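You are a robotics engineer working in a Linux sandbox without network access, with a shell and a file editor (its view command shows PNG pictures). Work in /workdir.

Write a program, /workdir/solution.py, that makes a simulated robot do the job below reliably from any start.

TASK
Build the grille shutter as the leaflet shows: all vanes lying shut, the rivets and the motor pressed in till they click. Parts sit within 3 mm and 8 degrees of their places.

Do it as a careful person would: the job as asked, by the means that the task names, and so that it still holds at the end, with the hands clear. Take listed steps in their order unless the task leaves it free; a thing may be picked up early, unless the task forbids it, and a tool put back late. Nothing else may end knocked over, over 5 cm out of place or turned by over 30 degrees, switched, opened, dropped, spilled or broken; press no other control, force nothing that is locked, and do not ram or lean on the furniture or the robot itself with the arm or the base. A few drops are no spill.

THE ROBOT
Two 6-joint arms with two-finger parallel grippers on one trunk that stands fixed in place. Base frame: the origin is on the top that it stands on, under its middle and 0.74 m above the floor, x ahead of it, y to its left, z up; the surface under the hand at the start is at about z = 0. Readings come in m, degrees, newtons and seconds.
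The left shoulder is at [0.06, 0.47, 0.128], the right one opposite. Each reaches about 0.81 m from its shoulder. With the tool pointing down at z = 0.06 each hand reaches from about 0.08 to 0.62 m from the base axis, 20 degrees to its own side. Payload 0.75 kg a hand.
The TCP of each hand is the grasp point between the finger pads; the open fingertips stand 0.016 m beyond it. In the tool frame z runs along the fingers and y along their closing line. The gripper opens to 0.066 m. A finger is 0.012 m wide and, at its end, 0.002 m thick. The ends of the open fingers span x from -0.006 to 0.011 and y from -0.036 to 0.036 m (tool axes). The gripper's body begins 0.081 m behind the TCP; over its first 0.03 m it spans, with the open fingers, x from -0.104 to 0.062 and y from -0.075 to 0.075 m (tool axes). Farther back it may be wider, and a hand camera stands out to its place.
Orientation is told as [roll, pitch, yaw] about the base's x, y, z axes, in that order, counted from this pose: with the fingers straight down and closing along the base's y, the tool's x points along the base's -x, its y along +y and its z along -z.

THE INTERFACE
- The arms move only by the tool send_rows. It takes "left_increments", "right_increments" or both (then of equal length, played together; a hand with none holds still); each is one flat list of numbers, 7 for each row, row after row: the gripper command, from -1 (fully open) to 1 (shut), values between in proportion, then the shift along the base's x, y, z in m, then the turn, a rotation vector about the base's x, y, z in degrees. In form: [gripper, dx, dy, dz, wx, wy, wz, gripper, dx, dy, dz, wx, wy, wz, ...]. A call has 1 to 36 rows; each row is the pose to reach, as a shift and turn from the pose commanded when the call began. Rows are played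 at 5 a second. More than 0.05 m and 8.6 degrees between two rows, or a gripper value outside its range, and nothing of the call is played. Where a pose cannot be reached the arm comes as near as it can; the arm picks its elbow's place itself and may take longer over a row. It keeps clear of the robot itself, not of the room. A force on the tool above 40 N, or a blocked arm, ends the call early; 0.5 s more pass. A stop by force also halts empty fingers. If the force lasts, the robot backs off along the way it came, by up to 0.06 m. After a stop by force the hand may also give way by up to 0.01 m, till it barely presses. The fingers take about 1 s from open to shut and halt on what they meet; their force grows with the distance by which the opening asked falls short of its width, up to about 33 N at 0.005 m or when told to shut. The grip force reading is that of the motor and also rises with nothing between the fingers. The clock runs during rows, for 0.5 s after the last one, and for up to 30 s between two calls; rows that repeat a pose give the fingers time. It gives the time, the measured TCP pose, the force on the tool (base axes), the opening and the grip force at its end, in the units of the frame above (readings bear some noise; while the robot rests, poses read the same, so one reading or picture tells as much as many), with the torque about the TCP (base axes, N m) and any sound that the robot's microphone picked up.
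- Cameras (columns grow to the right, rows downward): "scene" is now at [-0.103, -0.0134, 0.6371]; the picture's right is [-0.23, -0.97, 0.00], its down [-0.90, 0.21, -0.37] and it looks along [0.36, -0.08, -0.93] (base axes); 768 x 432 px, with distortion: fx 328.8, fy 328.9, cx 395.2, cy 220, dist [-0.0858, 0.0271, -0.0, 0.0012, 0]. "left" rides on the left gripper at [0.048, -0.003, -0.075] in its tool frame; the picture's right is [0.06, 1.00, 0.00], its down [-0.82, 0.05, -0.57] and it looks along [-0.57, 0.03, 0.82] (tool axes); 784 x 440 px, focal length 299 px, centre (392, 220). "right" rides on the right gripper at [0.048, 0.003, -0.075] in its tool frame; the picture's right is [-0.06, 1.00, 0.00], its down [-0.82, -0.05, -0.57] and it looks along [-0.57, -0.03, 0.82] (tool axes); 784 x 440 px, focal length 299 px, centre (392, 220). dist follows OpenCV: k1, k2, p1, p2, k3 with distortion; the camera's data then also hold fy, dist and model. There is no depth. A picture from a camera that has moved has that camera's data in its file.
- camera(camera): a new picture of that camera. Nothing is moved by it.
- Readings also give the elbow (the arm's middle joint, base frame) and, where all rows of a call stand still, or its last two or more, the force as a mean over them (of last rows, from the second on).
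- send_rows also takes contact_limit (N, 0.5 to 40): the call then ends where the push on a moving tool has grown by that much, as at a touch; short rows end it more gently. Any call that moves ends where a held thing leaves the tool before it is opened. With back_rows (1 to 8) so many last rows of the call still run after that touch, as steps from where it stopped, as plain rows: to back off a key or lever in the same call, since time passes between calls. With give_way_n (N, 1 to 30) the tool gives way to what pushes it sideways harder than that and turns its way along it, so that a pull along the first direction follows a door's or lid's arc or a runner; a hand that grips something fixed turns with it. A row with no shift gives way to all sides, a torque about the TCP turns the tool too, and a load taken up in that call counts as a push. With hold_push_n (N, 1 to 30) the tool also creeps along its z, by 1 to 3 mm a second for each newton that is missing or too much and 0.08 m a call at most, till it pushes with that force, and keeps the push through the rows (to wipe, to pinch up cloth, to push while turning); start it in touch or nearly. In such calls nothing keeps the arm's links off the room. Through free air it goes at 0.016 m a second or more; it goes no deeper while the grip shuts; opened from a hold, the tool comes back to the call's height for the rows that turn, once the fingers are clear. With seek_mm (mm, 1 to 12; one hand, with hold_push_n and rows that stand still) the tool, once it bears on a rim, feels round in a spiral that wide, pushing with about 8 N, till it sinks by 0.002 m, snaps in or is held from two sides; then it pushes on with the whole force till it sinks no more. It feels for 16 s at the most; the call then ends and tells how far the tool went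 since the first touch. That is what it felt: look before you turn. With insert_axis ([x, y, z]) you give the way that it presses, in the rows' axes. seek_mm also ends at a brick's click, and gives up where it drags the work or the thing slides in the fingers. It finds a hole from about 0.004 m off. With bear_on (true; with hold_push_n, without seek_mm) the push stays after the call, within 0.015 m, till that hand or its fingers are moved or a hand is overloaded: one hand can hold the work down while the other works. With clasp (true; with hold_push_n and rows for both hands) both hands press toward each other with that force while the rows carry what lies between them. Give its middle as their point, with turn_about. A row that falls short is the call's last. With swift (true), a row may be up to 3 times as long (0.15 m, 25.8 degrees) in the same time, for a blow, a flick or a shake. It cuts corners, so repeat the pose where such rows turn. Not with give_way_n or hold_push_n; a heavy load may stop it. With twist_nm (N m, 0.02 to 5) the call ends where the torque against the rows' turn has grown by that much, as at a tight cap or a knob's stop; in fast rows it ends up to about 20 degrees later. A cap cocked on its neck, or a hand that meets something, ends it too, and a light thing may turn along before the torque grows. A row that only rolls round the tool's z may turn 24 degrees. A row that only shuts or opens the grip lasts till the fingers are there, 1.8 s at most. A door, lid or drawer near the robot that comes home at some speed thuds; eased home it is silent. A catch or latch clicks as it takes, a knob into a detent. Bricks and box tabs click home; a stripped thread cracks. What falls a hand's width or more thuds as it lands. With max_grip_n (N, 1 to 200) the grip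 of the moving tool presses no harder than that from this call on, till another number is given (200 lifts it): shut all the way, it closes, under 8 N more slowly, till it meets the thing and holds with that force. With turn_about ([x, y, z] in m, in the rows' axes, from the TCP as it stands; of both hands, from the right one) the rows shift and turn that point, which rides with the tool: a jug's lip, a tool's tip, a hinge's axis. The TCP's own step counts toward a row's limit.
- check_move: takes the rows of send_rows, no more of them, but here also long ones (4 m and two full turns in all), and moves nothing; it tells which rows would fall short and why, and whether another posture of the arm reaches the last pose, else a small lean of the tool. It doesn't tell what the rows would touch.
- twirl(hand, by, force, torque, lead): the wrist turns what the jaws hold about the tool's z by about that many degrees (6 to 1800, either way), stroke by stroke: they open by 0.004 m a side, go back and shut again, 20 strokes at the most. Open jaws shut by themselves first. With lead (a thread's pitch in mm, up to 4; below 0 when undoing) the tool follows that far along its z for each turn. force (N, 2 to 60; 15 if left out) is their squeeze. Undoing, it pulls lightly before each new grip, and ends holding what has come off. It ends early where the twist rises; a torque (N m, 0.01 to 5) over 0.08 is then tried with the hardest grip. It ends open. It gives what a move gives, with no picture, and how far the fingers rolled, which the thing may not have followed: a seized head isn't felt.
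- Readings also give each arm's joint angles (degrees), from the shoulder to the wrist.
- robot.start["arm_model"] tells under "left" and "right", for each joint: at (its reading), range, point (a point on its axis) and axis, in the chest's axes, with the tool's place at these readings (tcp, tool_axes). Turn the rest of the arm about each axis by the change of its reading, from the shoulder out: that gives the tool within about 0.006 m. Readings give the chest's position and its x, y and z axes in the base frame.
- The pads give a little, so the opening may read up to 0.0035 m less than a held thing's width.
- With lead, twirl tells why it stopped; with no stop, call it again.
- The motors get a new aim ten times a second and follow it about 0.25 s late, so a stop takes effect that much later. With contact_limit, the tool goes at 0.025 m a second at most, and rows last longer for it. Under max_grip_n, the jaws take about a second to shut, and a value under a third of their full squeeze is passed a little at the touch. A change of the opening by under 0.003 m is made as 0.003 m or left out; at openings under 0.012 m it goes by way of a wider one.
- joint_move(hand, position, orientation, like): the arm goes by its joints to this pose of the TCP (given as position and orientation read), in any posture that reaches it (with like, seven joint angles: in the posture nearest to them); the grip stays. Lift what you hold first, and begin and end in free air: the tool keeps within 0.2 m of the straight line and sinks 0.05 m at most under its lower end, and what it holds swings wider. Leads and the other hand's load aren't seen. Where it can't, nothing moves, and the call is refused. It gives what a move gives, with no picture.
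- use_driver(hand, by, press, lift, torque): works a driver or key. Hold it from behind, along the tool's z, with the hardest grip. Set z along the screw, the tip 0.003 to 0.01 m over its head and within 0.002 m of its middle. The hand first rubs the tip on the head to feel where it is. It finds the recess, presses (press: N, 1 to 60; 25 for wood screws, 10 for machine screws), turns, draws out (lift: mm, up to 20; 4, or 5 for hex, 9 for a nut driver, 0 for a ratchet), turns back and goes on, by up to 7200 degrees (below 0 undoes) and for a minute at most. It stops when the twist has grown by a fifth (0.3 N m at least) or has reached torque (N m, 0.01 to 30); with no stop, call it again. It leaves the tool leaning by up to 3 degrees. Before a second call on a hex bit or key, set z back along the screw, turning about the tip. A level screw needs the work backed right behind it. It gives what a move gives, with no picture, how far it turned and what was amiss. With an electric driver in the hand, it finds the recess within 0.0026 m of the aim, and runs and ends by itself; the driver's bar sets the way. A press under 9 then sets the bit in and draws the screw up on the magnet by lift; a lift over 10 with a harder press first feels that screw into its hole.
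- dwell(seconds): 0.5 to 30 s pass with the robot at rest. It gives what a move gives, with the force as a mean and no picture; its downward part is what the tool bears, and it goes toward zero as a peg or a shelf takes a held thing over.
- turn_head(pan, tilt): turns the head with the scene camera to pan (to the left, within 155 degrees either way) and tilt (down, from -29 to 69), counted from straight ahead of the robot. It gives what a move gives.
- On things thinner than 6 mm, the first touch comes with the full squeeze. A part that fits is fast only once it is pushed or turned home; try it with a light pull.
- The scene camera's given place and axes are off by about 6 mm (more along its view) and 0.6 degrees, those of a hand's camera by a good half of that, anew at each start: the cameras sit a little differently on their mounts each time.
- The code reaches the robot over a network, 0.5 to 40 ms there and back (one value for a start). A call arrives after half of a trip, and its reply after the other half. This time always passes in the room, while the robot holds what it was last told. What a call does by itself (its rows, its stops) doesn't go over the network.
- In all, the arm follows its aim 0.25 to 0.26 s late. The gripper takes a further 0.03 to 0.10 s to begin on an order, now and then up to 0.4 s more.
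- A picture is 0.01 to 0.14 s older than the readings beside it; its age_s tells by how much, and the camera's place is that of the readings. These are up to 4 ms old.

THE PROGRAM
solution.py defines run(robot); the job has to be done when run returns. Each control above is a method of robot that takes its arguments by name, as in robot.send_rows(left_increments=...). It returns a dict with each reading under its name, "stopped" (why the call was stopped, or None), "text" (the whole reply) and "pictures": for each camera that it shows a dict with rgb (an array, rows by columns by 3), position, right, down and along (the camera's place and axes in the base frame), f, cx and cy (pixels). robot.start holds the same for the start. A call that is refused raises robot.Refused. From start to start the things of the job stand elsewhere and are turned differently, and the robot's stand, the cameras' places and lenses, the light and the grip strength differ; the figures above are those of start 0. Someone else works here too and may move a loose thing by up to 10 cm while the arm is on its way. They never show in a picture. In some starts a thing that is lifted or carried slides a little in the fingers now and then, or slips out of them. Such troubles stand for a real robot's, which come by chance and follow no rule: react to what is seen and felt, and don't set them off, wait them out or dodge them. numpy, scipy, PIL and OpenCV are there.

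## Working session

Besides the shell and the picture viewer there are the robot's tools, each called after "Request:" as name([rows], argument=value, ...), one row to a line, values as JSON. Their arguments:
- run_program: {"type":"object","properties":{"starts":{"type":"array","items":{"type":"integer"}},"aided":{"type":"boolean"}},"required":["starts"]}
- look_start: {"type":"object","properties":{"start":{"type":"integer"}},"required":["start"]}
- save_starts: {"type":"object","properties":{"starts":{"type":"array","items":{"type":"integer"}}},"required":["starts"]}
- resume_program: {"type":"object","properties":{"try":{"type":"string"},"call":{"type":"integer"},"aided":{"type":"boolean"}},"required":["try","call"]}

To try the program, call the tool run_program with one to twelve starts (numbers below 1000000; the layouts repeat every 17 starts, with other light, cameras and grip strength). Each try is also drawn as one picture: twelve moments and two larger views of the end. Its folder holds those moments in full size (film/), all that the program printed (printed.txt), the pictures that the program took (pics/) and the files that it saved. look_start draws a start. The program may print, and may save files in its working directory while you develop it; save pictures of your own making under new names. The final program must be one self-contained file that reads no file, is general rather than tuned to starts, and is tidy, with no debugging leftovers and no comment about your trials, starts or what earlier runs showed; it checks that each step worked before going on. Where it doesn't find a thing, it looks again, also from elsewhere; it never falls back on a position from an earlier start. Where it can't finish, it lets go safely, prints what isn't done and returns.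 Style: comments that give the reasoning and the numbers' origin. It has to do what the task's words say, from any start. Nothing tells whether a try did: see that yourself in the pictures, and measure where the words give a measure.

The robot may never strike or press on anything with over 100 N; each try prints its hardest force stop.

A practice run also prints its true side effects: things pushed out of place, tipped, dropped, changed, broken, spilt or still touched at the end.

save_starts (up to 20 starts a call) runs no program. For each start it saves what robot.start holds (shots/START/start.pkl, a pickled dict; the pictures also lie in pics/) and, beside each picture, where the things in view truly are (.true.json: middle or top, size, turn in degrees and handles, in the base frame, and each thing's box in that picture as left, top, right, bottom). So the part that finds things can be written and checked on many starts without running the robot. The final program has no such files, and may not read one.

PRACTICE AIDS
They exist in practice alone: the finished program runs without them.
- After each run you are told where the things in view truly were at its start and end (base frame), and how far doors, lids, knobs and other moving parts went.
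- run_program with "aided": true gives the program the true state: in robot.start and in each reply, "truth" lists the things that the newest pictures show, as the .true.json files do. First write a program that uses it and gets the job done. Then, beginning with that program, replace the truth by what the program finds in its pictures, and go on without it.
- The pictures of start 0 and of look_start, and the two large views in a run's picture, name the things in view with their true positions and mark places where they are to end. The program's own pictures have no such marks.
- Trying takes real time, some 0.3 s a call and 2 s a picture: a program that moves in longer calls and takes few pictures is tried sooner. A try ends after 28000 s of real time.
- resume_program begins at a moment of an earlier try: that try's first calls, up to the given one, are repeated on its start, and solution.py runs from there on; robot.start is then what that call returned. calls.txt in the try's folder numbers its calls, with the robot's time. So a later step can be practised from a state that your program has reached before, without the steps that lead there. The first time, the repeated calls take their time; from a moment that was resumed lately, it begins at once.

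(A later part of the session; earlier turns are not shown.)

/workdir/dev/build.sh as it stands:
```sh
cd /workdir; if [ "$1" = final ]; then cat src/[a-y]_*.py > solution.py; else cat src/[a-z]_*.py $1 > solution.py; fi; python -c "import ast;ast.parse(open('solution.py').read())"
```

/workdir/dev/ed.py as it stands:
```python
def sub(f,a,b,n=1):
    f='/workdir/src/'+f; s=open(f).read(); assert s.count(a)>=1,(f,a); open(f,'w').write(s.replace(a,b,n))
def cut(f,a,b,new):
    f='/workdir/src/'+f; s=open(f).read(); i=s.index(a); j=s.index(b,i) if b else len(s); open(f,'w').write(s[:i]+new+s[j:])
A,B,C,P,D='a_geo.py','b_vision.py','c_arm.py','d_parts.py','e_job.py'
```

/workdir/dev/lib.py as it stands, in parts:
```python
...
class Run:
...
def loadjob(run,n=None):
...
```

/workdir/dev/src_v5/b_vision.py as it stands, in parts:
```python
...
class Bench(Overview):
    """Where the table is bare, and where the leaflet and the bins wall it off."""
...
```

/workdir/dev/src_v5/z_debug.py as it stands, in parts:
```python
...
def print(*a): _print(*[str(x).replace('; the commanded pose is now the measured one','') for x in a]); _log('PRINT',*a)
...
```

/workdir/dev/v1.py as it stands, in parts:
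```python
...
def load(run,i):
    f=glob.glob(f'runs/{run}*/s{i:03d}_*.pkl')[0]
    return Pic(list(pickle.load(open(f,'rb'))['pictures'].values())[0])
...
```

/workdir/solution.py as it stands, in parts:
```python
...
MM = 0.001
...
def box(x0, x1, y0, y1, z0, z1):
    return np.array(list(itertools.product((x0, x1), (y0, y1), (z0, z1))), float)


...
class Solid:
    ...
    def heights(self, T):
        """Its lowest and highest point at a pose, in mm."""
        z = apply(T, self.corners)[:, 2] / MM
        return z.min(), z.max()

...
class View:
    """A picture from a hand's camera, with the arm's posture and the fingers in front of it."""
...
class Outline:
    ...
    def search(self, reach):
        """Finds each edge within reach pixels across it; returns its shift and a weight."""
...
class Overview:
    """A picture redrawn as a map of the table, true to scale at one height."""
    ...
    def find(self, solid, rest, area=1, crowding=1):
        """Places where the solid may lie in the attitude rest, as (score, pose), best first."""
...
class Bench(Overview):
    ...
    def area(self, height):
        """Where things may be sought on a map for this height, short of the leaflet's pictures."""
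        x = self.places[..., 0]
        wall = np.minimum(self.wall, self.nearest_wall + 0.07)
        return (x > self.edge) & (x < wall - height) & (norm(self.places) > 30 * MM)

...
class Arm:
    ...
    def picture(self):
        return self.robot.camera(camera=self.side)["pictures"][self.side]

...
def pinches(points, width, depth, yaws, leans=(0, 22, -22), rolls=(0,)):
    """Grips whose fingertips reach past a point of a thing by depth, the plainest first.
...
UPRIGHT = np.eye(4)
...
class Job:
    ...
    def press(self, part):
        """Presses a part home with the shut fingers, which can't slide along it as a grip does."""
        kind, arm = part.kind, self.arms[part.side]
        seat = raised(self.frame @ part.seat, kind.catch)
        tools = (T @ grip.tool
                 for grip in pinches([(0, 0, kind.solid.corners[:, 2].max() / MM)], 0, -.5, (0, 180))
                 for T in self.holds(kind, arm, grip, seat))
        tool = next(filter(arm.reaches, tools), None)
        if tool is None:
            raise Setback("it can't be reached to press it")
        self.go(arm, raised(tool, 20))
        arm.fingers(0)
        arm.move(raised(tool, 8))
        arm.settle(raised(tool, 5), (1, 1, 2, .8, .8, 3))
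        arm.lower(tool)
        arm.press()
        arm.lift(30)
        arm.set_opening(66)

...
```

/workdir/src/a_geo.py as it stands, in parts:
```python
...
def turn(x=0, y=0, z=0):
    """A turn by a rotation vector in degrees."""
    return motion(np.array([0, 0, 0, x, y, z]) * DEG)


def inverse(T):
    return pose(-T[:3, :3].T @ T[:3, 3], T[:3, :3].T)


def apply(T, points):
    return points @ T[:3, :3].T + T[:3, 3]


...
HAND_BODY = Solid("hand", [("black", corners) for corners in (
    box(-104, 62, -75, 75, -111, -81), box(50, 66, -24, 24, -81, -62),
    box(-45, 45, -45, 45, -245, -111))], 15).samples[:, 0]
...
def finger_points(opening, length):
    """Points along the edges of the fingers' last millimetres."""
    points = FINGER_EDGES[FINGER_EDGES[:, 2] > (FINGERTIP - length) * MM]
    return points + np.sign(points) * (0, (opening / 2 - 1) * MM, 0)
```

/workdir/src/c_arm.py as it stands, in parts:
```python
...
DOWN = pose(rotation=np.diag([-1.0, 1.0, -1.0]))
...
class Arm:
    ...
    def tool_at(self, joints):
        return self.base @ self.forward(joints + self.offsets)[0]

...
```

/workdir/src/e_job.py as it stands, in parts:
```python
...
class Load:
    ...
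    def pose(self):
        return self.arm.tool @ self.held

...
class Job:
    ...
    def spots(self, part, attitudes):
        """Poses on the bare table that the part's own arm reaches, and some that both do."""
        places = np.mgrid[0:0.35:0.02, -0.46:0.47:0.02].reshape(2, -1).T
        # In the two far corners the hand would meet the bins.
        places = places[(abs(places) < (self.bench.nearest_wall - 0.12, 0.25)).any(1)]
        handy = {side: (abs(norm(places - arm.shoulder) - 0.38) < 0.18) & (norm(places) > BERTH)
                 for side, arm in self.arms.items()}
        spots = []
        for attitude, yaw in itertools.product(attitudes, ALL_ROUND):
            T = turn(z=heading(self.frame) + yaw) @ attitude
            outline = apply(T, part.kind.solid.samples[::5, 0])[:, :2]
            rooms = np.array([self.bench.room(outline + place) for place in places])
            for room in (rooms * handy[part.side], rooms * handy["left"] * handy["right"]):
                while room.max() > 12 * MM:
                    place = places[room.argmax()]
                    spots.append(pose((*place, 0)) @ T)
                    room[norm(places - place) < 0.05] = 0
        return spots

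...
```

View /workdir/dev/a.png

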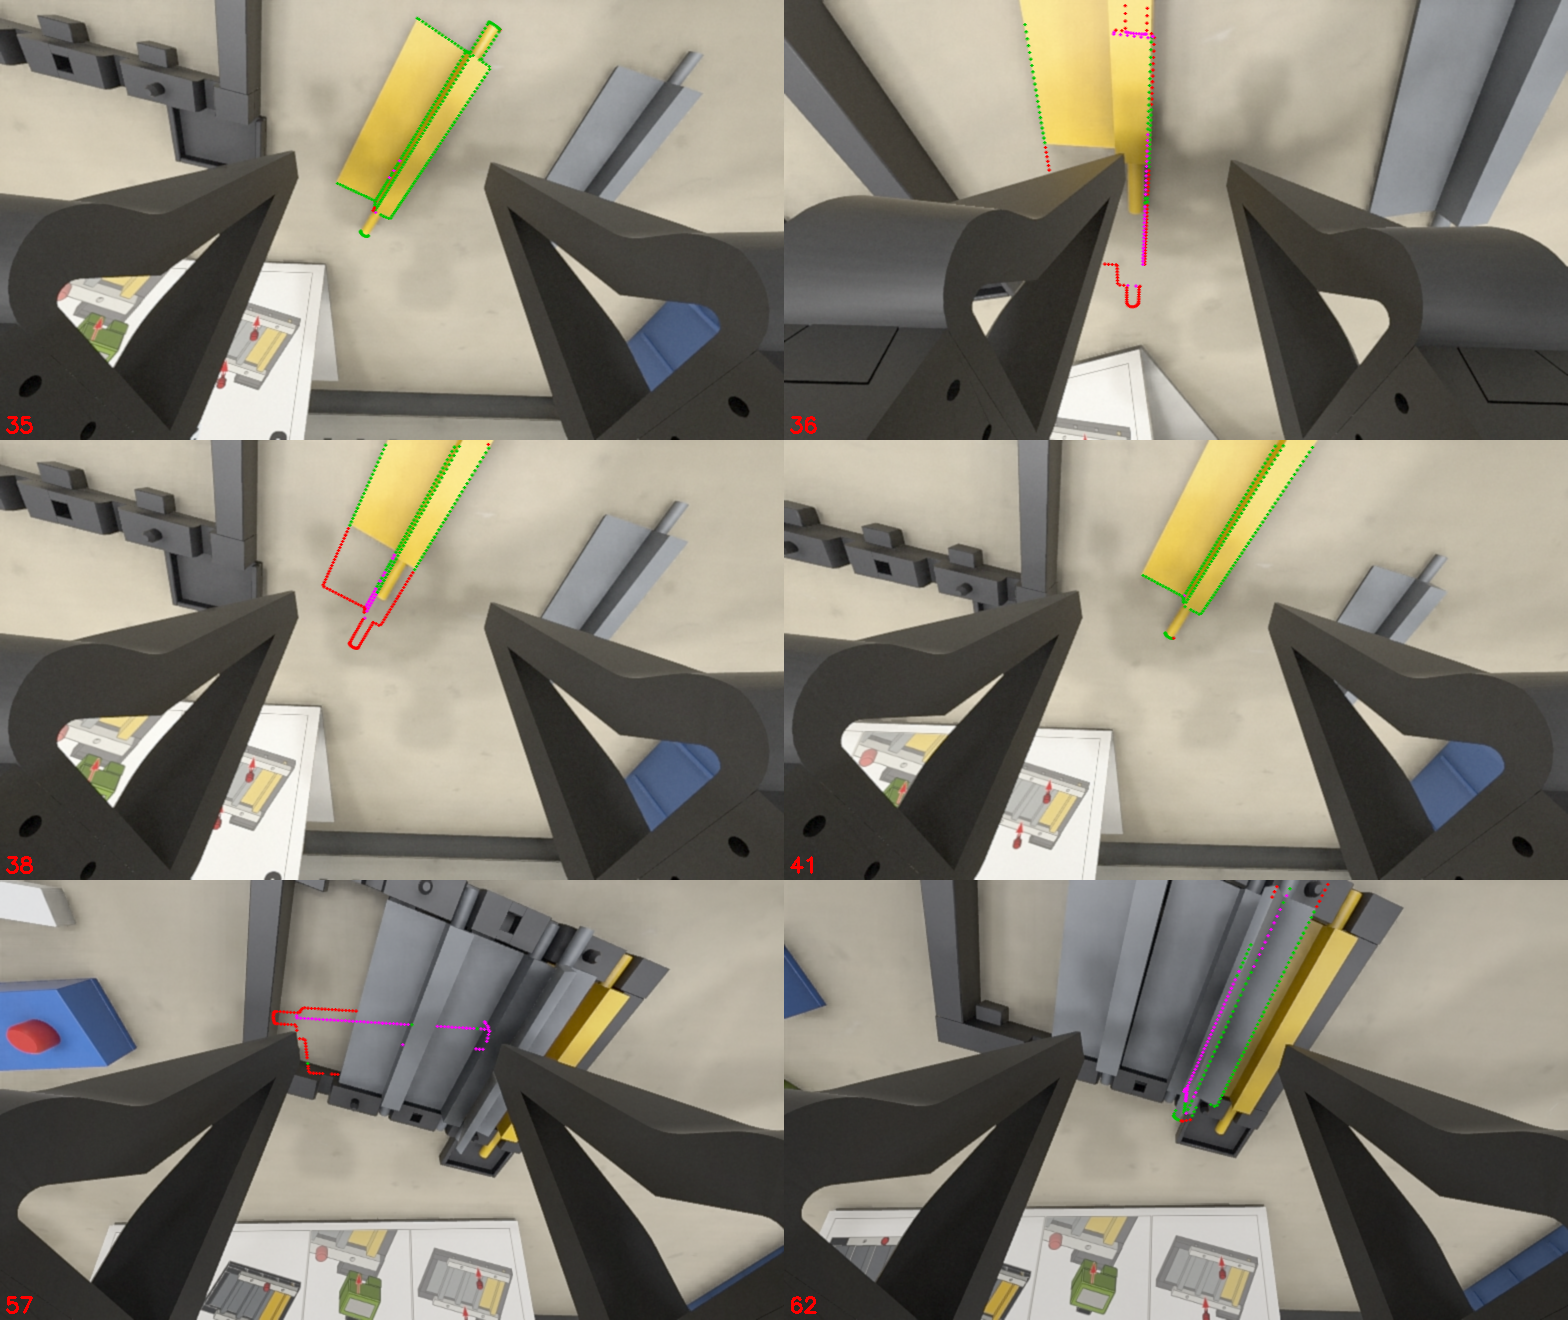

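```bash
cd /workdir; grep  "PRINT\|GRASP\|REC .* q\|LAY\|ADVANCE\|SEAT" runs/030_start28/log.txt | cut -c1-150 | sed -n 10,60p; python - <<'E'
exec(open('/workdir/dev/lib.py').read())
for run,lx,ly,yaw in (('030_start26',.468,.028,-89),('030_start28',.486,-.135,-85)):
    r=Run(run); L=pose((lx,ly,0))@turn(z=yaw+90); j=loadjob(run); print(run,j.bench.nearest_wall)
    out=[]
    for p in r.P:
        pts=apply(inverse(L)@p['T'],np.vstack([HAND_BODY,finger_points(66,90)])); pts=pts[abs(pts[:,1])<.21]
        if len(pts):
            d=(pts[:,0]+.0965-np.minimum(pts[:,2],.265)*.7).max()
            if d>-.012: print('  ',p['n'],p['who'],p['side'],(p['T'][:3,3]*1e3).round(),'%.0f'%(d*1e3),np.round(p['F'][:3]))
E
```

```text
  SEAT fetch<advance<build the drive vane True q0.99 [ 0.6  1.   0.6  0.3 -0.1 -0.1]
ADVANCE 146 grey vane 1
  REC F39 pic153 vane 4 fits [ 34. 120.   9.] q0.98 like 0.69 [ 31.2 133.5   0.1] -104 up [ 0.   -0.01  1.  ]
  SEAT fetch<advance<build grey vane 1 False q0.98 [-104.2 -180.7   -9.4   -0.6   -0.2    1.4]
  GRASP vane left 0 [ 31. 133.   0.] -104 up [ 0. -0.  1.] lean 1
PRINT Trying grey vane 1 again: TEST DROP at [168.  -8. 118.]
ADVANCE 178 grey vane 1
  REC F42 pic187 vane 4 fits [176. -26.  15.] q0.96 like 0.85 [179.4 -14.6   9.7] -105 up [0. 0. 1.]
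  SEAT fetch<advance<build grey vane 1 True q0.96 [ 0.8  1.1 -0.   0.2 -0.2 -0. ]
ADVANCE 187 grey vane 2
  REC F43 pic194 vane 4 fits [ 30. 234.   9.] q0.99 like 0.77 [ 27.2 246.6   0.6] -109 up [-0. -0.  1.]
  SEAT fetch<advance<build grey vane 2 False q0.99 [-256.  -213.5   -9.    -0.1    0.1   -4.5]
  GRASP vane left 0 [ 27. 247.   1.] -109 up [-0. -0.  1.] lean 0
PRINT Trying grey vane 2 again: TEST DROP at [160. -56. 112.]
ADVANCE 222 grey vane 2
  REC F47 pic238 vane 4 fits [228. 286.   9.] q0.99 like 0.77 [227.5 301.4  -0.2] -109 up [-0.   -0.01  1.  ]
  SEAT fetch<advance<build grey vane 2 False q0.99 [-361.2  -34.8   -9.6   -0.6    0.3   -4.1]
  GRASP vane left 0 [228. 301.  -0.] -109 up [-0. -0.  1.] lean 1
  SEAT inspect<set_in<fetch grey vane 2 True q0.99 [-0.1  0.3  0.7  0.3 -0.3  0.3]
ADVANCE 272 grey vane 3
  REC F62 pic308 vane 48 fits [194. -28.   9.] q0.83 like 0.45 [166.5  -8.3  37.4] -158 up [0.97 0.19 0.16]
  SEAT fetch<advance<build grey vane 3 False q0.83 [-90.  -14.5  27.7   7.  -80.9 -10.6]
  GRASP vane left 24 [166.  -8.  37.] -158 up [1.  0.2 0.2] lean 14
PRINT Trying grey vane 3 again: the vane is no longer where it lay
ADVANCE 322 grey vane 3
PRINT Trying grey vane 3 again: it is nowhere to be seen within reach
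  SEAT inspect<review<build the drive vane True q0.90 [ 0.2  0.6  1.2  0.   2.4 -0.1]
  SEAT inspect<review<build grey vane 1 True q0.89 [ 0.6  0.5  1.  -0.   0.9  0. ]
  SEAT inspect<review<build grey vane 2 True q0.99 [0.4 0.7 1.4 0.  0.8 0.3]
ADVANCE 421 grey vane 3
  REC F92 pic457 vane 48 fits [194. -28.   9.] q0.77 like 0.43 [179.7  -5.5  23.8] -100 up [ 0.93 -0.03  0.37]
  SEAT fetch<advance<build grey vane 3 False q0.77 [-96.   -1.4  14.1  -0.6 -68.4   2.1]
  GRASP vane left 24 [180.  -5.  24.] -100 up [ 0.9 -0.   0.4] lean 22
  LAY [280. 240.   6.] -105 up [0.6 0.  0.8]
ADVANCE 484 grey vane 3
  REC F95 pic488 vane 4 fits [279. 234.  22.] q0.98 like 0.79 [279.3 238.7  -0.5] -106 up [-0.   -0.01  1.  ]
  SEAT fetch<advance<build grey vane 3 False q0.98 [-357.7   31.5  -10.1   -0.5    0.3   -0.6]
  GRASP vane left 0 [279. 239.  -0.] -106 up [-0. -0.  1.] lean 1
  SEAT inspect<set_in<fetch grey vane 3 True q0.97 [-0.1  0.8  0.5 -0.5 -0.7 -0.2]
ADVANCE 519 the near keeper bar
  REC F107 pic526 keeper bar 8 fits [  46. -212.    6.] q0.92 like 0.81 [  41.  -212.5   -1.2] 89 up [-0.   -0.01  1.  ]
  SEAT fetch<advance<build the near keeper bar False q0.92 [ 205.4  -20.5  -21.6    0.     1.  -165.6]
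  GRASP keeper bar right 0 [  41. -213.   -1.] -91 up [0. 0. 1.] lean 0
PRINT Trying the near keeper bar again: TEST DROP at [  40. -212.  114.]
ADVANCE 552 the near keeper bar
  REC F112 pic556 keeper bar 4 fits [  40. -211.   15.] q0.95 like 0.59 [  66.6 -209.5   -1. ] -76 up [0.   0.01 1.  ]
  SEAT fetch<advance<build the near keeper bar False q0.95 [196.    3.9 -20.5   0.8  -0.1  29.4]
  GRASP keeper bar right 0 [  67. -210.   -1.] -76 up [0. 0. 1.] lean 1
  SEAT inspect<set_in<fetch the near keeper bar True q0.97 [-0.6 -0.6  0.1 -0.1 -0.1 -0.1]
ADVANCE 587 the far keeper bar
  REC F126 pic594 keeper bar 8 fits [ 120. -320.    6.] q0.88 like 0.88 [ 115.8 -322.2   -0.3] 85 up [-0.   -0.02  1.  ]
030_start26 0.35999999999999993
030_start28 0.39199999999999996
   948 follow<lower<lay_down left [348. -12.  72.] -8 [-4.  3.  2.]
   949 follow<lower<lay_down left [349. -13.  64.] -3 [ 2. -2.  3.]
   950 follow<lower<lay_down left [348. -12.  59.] -1 [-3.  0.  2.]
   951 follow<lower<lay_down left [350. -10.  49.] 7 [-0. -2.  4.]
   952 follow<settle<lay_down left [350. -10.  47.] 9 [-0. -2.  4.]
   953 follow<settle<lay_down left [349. -10.  46.] 10 [ 0. -3.  2.]
   954 follow<settle<lay_down left [349.  -9.  45.] 11 [-4.  4.  1.]
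   955 follow<settle<lay_down left [352. -10.  47.] 11 [-5.  6.  1.]
   956 follow<settle<lay_down left [350. -11.  47.] 10 [ 1. -2.  1.]
   957 follow<lower<lay_down left [348. -11.  42.] 11 [ 1. -1.  3.]
   958 fingers<release<lay_down left [347. -11.  41.] 12 [-2.  3.  2.]
   959 follow<move<release left [354.   5.  57.] 5 [ 6. -7. -2.]
   960 follow<move<lift left [354.   8.  73.] -8 [-1.  1. -4.]
   978 follow<settle<grasp right [349. -38.  35.] -10 [2. 3. 2.]
   979 follow<settle<grasp right [346. -39.  35.] -10 [-0. -2.  0.]
   980 fingers<grasp<set_in right [346. -40.  35.] -10 [-2. -3.  1.]
```

```bash
cd /workdir; cat > dev/q14.py <<'E'
exec(open('/workdir/dev/lib.py').read())
run,lx,ly,yaw=sys.argv[1],*map(float,sys.argv[2:5])
r=Run(run); L=pose((lx,ly,0))@turn(z=yaw+90); j=loadjob(run); print(run,j.bench.nearest_wall)
for p in r.P:
    arm=j.arms[p['side']]; best=-1
    for aim in p['aims']:
        T=arm.tool_at(aim); pts=apply(inverse(L)@T,np.vstack([HAND_BODY,finger_points(66,90)])); pts=pts[(abs(pts[:,1])<.21)&(pts[:,2]<.27)]
        if len(pts):
            d=(pts[:,0]+.0965-pts[:,2]*.7).max()
            if d>best: best,TT=d,T
    if best>-.03: print('  ',p['n'],p['who'],p['side'],(TT[:3,3]*1e3).round(),Rotation.from_matrix((TT@DOWN)[:3,:3]).as_euler('xyz',degrees=True).round(),'%.0f'%(best*1e3),np.round(p['F'][:3]))
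E
python dev/q14.py 030_start26 .468 .028 -89; python - <<'E'
exec(open('/workdir/dev/lib.py').read())
for f in sorted(glob.glob('/workdir/runs/030_start26/pics/*_scene.png'))[1:]:
    p=json.load(open(f[:-3]+'json')); p['rgb']=np.ascontiguousarray(cv2.imread(f)[...,::-1]); b=Bench(p); print(f[-14:-10],'%.3f %.3f'%(b.nearest_wall,b.wall[260]),end=' | ')
E
```

```text
030_start26 0.35999999999999993
/007 0.360 0.360 | /048 0.360 0.360 | /085 0.360 0.360 | /113 0.360 0.360 | /121 0.360 0.360 | /139 0.360 0.360 | /154 0.360 0.360 | /196 0.360 0.360 | /241 0.360 0.360 | /289 0.360 0.360 | /315 0.360 0.360 | /333 0.360 0.360 | /382 0.360 0.360 | /409 0.360 0.360 | /454 0.362 0.362 | /480 0.362 0.362 | /524 0.360 0.360 | /577 0.362 0.362 | /630 0.360 0.360 | /654 0.360 0.360 | /666 0.360 0.360 | /751 0.370 0.370 | 
```

```bash
cd /workdir; awk '/^ADVANCE 615/{f=1} f' runs/030_start26/log.txt | cut -c1-140 | grep -v "SEAT\|CHECK\| F1" | head -48; python - <<'E'
exec(open('/workdir/dev/lib.py').read())
print(sorted(glob.glob('/workdir/runs/030_start26/pics/*.png'))[-16:])
E
```

```text
ADVANCE 615 the motor
c617 t785 r follow<move<travel 20 [215.9  17.8 115.9] [ 0.4  0.3 -0. ] F [-3.1, -9.6, -2.3] w65.6 0.0 
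c618 t785 r rest<travel<go 1 [215.9  17.9 115.9] [ 0.4  0.3 -0. ] F [-4.0, -9.1, -1.5] w65.6 0.0 
c620 t820 r follow<move<travel 20 [ 260.6 -359.   204.2] [ 0.2 -0.5 -0.2] F [4.3, 3.0, 2.0] w65.6 0.1 
c621 t821 r rest<travel<park 1 [ 260.5 -359.1  204.1] [ 0.2 -0.5 -0.2] F [4.0, 3.4, 1.6] w65.6 0.1 
  SURVEY 622 motor [('0.32', 278.0, 16.0, -180), ('0.22', 238.0, 65.0, -82), ('0.17', 234.0, -47.0, 82)]
  SURVEY 622 motor [('0.57', 272.0, 31.0, 0)]
c624 t829 r follow<move<travel 20 [251.1  14.4 124.6] [0.2 0.1 0.5] F [-3.8, -9.9, -1.9] w65.6 0.0 
c625 t830 r rest<travel<go 1 [251.1  14.5 124.7] [0.2 0.1 0.5] F [-3.5, -9.3, -1.4] w65.6 0.1 
  GRASP motor right 106 [253.  10.  23.] -42 up [ 1. -0. -0.] lean 25
c629 t862 r follow<move<travel 8 [285.5   5.1 103.7] [ 1.8 24.4 -2.3] F [-7.8, -10.8, -1.5] w65.6 0.1 
c630 t862 r rest<travel<go 1 [285.6   5.1 103.8] [ 1.8 24.4 -2.3] F [-7.8, -10.0, -1.9] w65.6 0.1 
c631 t863 r follow<move<grasp 2 [280.1   9.   69.4] [ 2.1 24.4 -1.8] F [0.5, 2.4, 3.1] w65.6 0.1 
c633 t865 r follow<lower<grasp 3 [277.9  10.2  61.5] [ 1.9 24.3 -2.2] F [3.7, 7.9, 3.6] w47.7 0.1 
c634 t865 r follow<lower<grasp 1 [276.8   9.1  59. ] [ 1.5 24.4 -2.9] F [3.2, 8.2, 1.0] w47.7 0.2 
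c635 t867 r follow<lower<grasp 3 [273.3   7.7  48.9] [ 1.3 24.7 -3.3] F [5.1, 9.6, 0.8] w47.7 0.0 
c636 t867 r follow<settle<grasp 1 [273.4   7.5  48.8] [ 1.3 24.6 -3.3] F [0.0, 1.4, -0.7] w47.7 0.0 
c637 t868 r follow<settle<grasp 1 [274.    8.5  48.8] [ 1.5 24.5 -3.2] F [3.3, 5.0, 0.8] w47.7 0.1 
c638 t869 r fingers<grasp<fetch 3 [273.6   7.1  49.1] [ 1.6 24.6 -3. ] F [-4.0, -4.5, 0.4] w33.4 33.1 
c639 t871 r follow<move<lift 6 [274.3   9.   84.8] [ 0.9 24.8 -3.2] F [-0.3, -1.4, -3.3] w33.4 32.6 
  LAY [  20. -180.    8.] -92 up [0.3 0.  0.9]
c640 t876 r follow<move<travel 24 [  23.5 -197.6   89.5] [ -1.6 -46.8  87.6] F [-1.2, 0.1, 1.5] w33.4 33.1 
c641 t877 r rest<travel<go 1 [  23.5 -197.2   89.3] [ -2.4 -46.9  88.7] F [-1.6, -1.3, 1.3] w33.4 32.8 
c643 t878 r follow<move<lay_down 1 [  29.7 -193.9   79.6] [ -3.8 -45.1  88.2] F [1.1, -4.0, -1.5] w33.4 33.3 
c644 t880 r follow<lower<lay_down 4 [  33.4 -191.4   70.8] [ -3.1 -46.   87.1] F [-0.4, 0.8, 1.7] w33.4 33.1 
c645 t881 r follow<lower<lay_down 4 [  30.9 -190.9   70.6] [ -4.2 -46.5  89.2] F [-0.2, 1.6, 1.5] w33.4 33.1 
c646 t883 r follow<lower<lay_down 5 [  29.3 -190.3   61.4] [ -2.5 -47.5  87.9] F [-1.9, 0.1, 1.4] w33.4 33.4 
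c647 t884 r fingers<release<lay_down 3 [  30.  -191.2   60.5] [ -2.5 -47.1  87.6] F [-0.2, 0.0, 1.1] w42.4 0.1 
c648 t885 r follow<move<release 4 [  26.  -206.4   80.7] [ -2. -48.  87.] F [-0.6, 4.0, 0.2] w42.4 0.1 
c649 t886 r follow<move<lift 3 [  25.3 -204.4  103.4] [ -2.1 -48.9  86.9] F [0.8, 0.2, -2.4] w65.9 0.0 
ADVANCE 649 the motor
c651 t891 r follow<move<travel 20 [   6.1 -173.1  122.6] [-0.2  0.3  0.2] F [0.4, -5.9, -0.5] w65.9 0.0 
c652 t892 r rest<travel<go 1 [   6.1 -173.   122.7] [-0.2  0.3  0.2] F [-0.1, -4.7, -0.4] w65.9 0.1 
  GRASP motor right 0 [  44. -181.   -1.] -117 up [-0.  0.  1.] lean 1
c656 t896 r follow<move<travel 8 [  45.7 -181.5  100.1] [  1.   -0.1 -27. ] F [-0.9, 1.1, 2.2] w65.9 0.0 
c657 t897 r rest<travel<go 1 [  45.7 -181.5   99.6] [  1.   -0.1 -27. ] F [-0.2, 0.0, 2.5] w65.9 0.1 
c658 t898 r follow<move<grasp 2 [  46.  -183.7   62.3] [  0.2  -0.5 -27. ] F [1.3, -0.2, 1.8] w65.9 0.1 
c660 t899 r follow<lower<grasp 3 [  46.2 -181.1   52.2] [  0.   -0.7 -26.7] F [-0.8, 1.1, 2.6] w57.9 0.0 
c661 t900 r follow<lower<grasp 3 [  46.4 -182.    43.9] [  0.1  -0.6 -26.8] F [-0.7, 0.5, 2.4] w57.9 0.1 
c662 t901 r follow<lower<grasp 3 [  46.7 -183.    33.6] [  0.1  -0.6 -26.8] F [-0.3, 1.0, 3.1] w57.9 0.0 
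c663 t902 r fingers<grasp<set_in 3 [  46.7 -183.    33.1] [  0.2  -0.5 -26.9] F [-0.7, 1.5, 4.3] w43.0 33.0 
c664 t904 r follow<move<lift 7 [  47.3 -182.5   81.5] [  0.1  -0.  -27.1] F [-0.9, -0.4, -4.4] w43.0 32.7 
c665 t908 r follow<move<travel 16 [224.6  59.9  90.8] [ 0.1 -0.  -2. ] F [-4.4, -13.2, -1.9] w43.0 33.1 
c666 t909 r rest<travel<go 1 [224.6  59.9  90.9] [ 0.1 -0.  -2. ] F [-4.0, -11.7, -2.1] w43.0 32.6 
c668 t911 r follow<move<insert 4 [263.4  60.9  67.7] [ 0.2  0.4 -1.8] F [1.1, 3.5, 0.9] w43.0 32.9 
c669 t911 r follow<settle<insert 1 [263.3  61.1  59.9] [ 0.1  0.4 -1.8] F [1.1, 4.0, 1.7] w43.0 33.1 
c671 t912 r follow<settle<insert 1 [259.3  61.1  54.8] [-0.1  0.8 -1.8] F [-0.5, -3.8, 0.1] w43.0 32.7 
c672 t913 r follow<lower<insert 2 [259.5  62.2  48.7] [ 0.2  0.7 -1.8] F [1.5, 1.6, 1.4] w43.0 33.0 
['/workdir/runs/030_start26/pics/641_right.png', '/workdir/runs/030_start26/pics/654_scene.png', '/workdir/runs/030_start26/pics/658_right.png', '/workdir/runs/030_start26/pics/662_right.png', '/workdir/runs/030_start26/pics/666_scene.png', '/workdir/runs/030_start26/pics/670_right.png', '/workdir/runs/030_start26/pics/676_right.png', '/workdir/runs/030_start26/pics/687_right.png', '/workdir/runs/030_start26/pics/698_right.png', '/workdir/runs/030_start26/pics/704_right.png', '/workdir/runs/030_start26/pics/712_right.png', '/workdir/runs/030_start26/pics/716_right.png', '/workdir/runs/030_start26/pics/721_right.png', '/workdir/runs/030_start26/pics/727_right.png', '/workdir/runs/030_start26/pics/751_scene.png', '/workdir/runs/030_start26/pics/755_right.png']
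```

```bash
cd /workdir; python - <<'E'
exec(open('dev/ed.py').read())
sub(D,'''        places = np.mgrid[0:0.35:0.02, -0.46:0.47:0.02].reshape(2, -1).T
        # In the two far corners the hand would meet the bins.
        places = places[(abs(places) < (self.bench.nearest_wall - 0.12, 0.25)).any(1)]
''','''        # A leaning hand needs room before the leaflet, and more before the bins in the corners.
        wall = self.bench.nearest_wall
        places = np.mgrid[0:wall - 0.06:0.02, -0.46:0.47:0.02].reshape(2, -1).T
        places = places[(abs(places) < (wall - 0.12, 0.25)).any(1)]
''')
E
sh dev/build.sh final; awk 'length>100{print FILENAME":"FNR": "length": "$0}' src/[a-y]_*.py
```

```text
src/a_geo.py:242: 102:     ("green", np.vstack([box(-22, 22, -15.5, 15.5, 15.5, 34.5), box(-20.5, 20.5, -17, 17, 15.5, 34.5),
src/c_arm.py:308: 101:         return View(self.picture(), self.joints, self.tool, self.mount, self.opening, self.table_hue)
src/e_job.py:114: 101:                 found += Overview(picture, camera, height).find(solid, rest, self.bench.area(height))
src/e_job.py:636: 101:                  for grip in pinches([(0, 0, kind.solid.corners[:, 2].max() / MM)], 0, -.5, (0, 180))
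```

```bash
cd /workdir; python - <<'E'
exec(open('dev/ed.py').read())
sub(A,'''    ("green", np.vstack([box(-22, 22, -15.5, 15.5, 15.5, 34.5), box(-20.5, 20.5, -17, 17, 15.5, 34.5),
''','''    ("green", np.vstack([box(-22, 22, -15.5, 15.5, 15.5, 34.5),
                         box(-20.5, 20.5, -17, 17, 15.5, 34.5),
''')
sub(C,'''        return View(self.picture(), self.joints, self.tool, self.mount, self.opening, self.table_hue)
''','''        return View(self.picture(), self.joints, self.tool, self.mount, self.opening,
                    self.table_hue)
''')
sub(D,'''                found += Overview(picture, camera, height).find(solid, rest, self.bench.area(height))
''','''                overview = Overview(picture, camera, height)
                found += overview.find(solid, rest, self.bench.area(height))
''')
sub(D,'''        tools = (T @ grip.tool
                 for grip in pinches([(0, 0, kind.solid.corners[:, 2].max() / MM)], 0, -.5, (0, 180))
''','''        top = (0, 0, kind.solid.heights(UPRIGHT)[1])
        tools = (T @ grip.tool for grip in pinches([top], 0, -0.5, (0, 180))
''')
E
sh dev/build.sh final; python - <<'E'
import ast,re,builtins
src=open('/workdir/solution.py').read(); t=ast.parse(src)
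# unused names
defs=set()
for n in ast.walk(t):
    if isinstance(n,(ast.FunctionDef,ast.ClassDef)): defs.add(n.name)
    if isinstance(n,ast.Name) and isinstance(n.ctx,ast.Store): defs.add(n.id)
    if isinstance(n,ast.Attribute) and isinstance(n.ctx,ast.Store): defs.add(n.attr)
    if isinstance(n,ast.alias): defs.add(n.asname or n.name)
    if isinstance(n,ast.arg): defs.add(n.arg)
uses={n.id for n in ast.walk(t) if isinstance(n,ast.Name) and isinstance(n.ctx,ast.Load)}
at={n.attr for n in ast.walk(t) if isinstance(n,ast.Attribute) and isinstance(n.ctx,ast.Load)}
print('unused',defs-uses-at); print('undefined',uses-defs-set(dir(builtins)))
print(len(src.splitlines()), max(map(len,src.splitlines())))
print([l for l in src.splitlines() if re.search(r'open\(|truth|pickle|\brun\b|trial|start \d',l)])
E
```

```text
unused {'run', '_'}
undefined {'refusal', 'why'}
1762 100
['def run(robot):']
```

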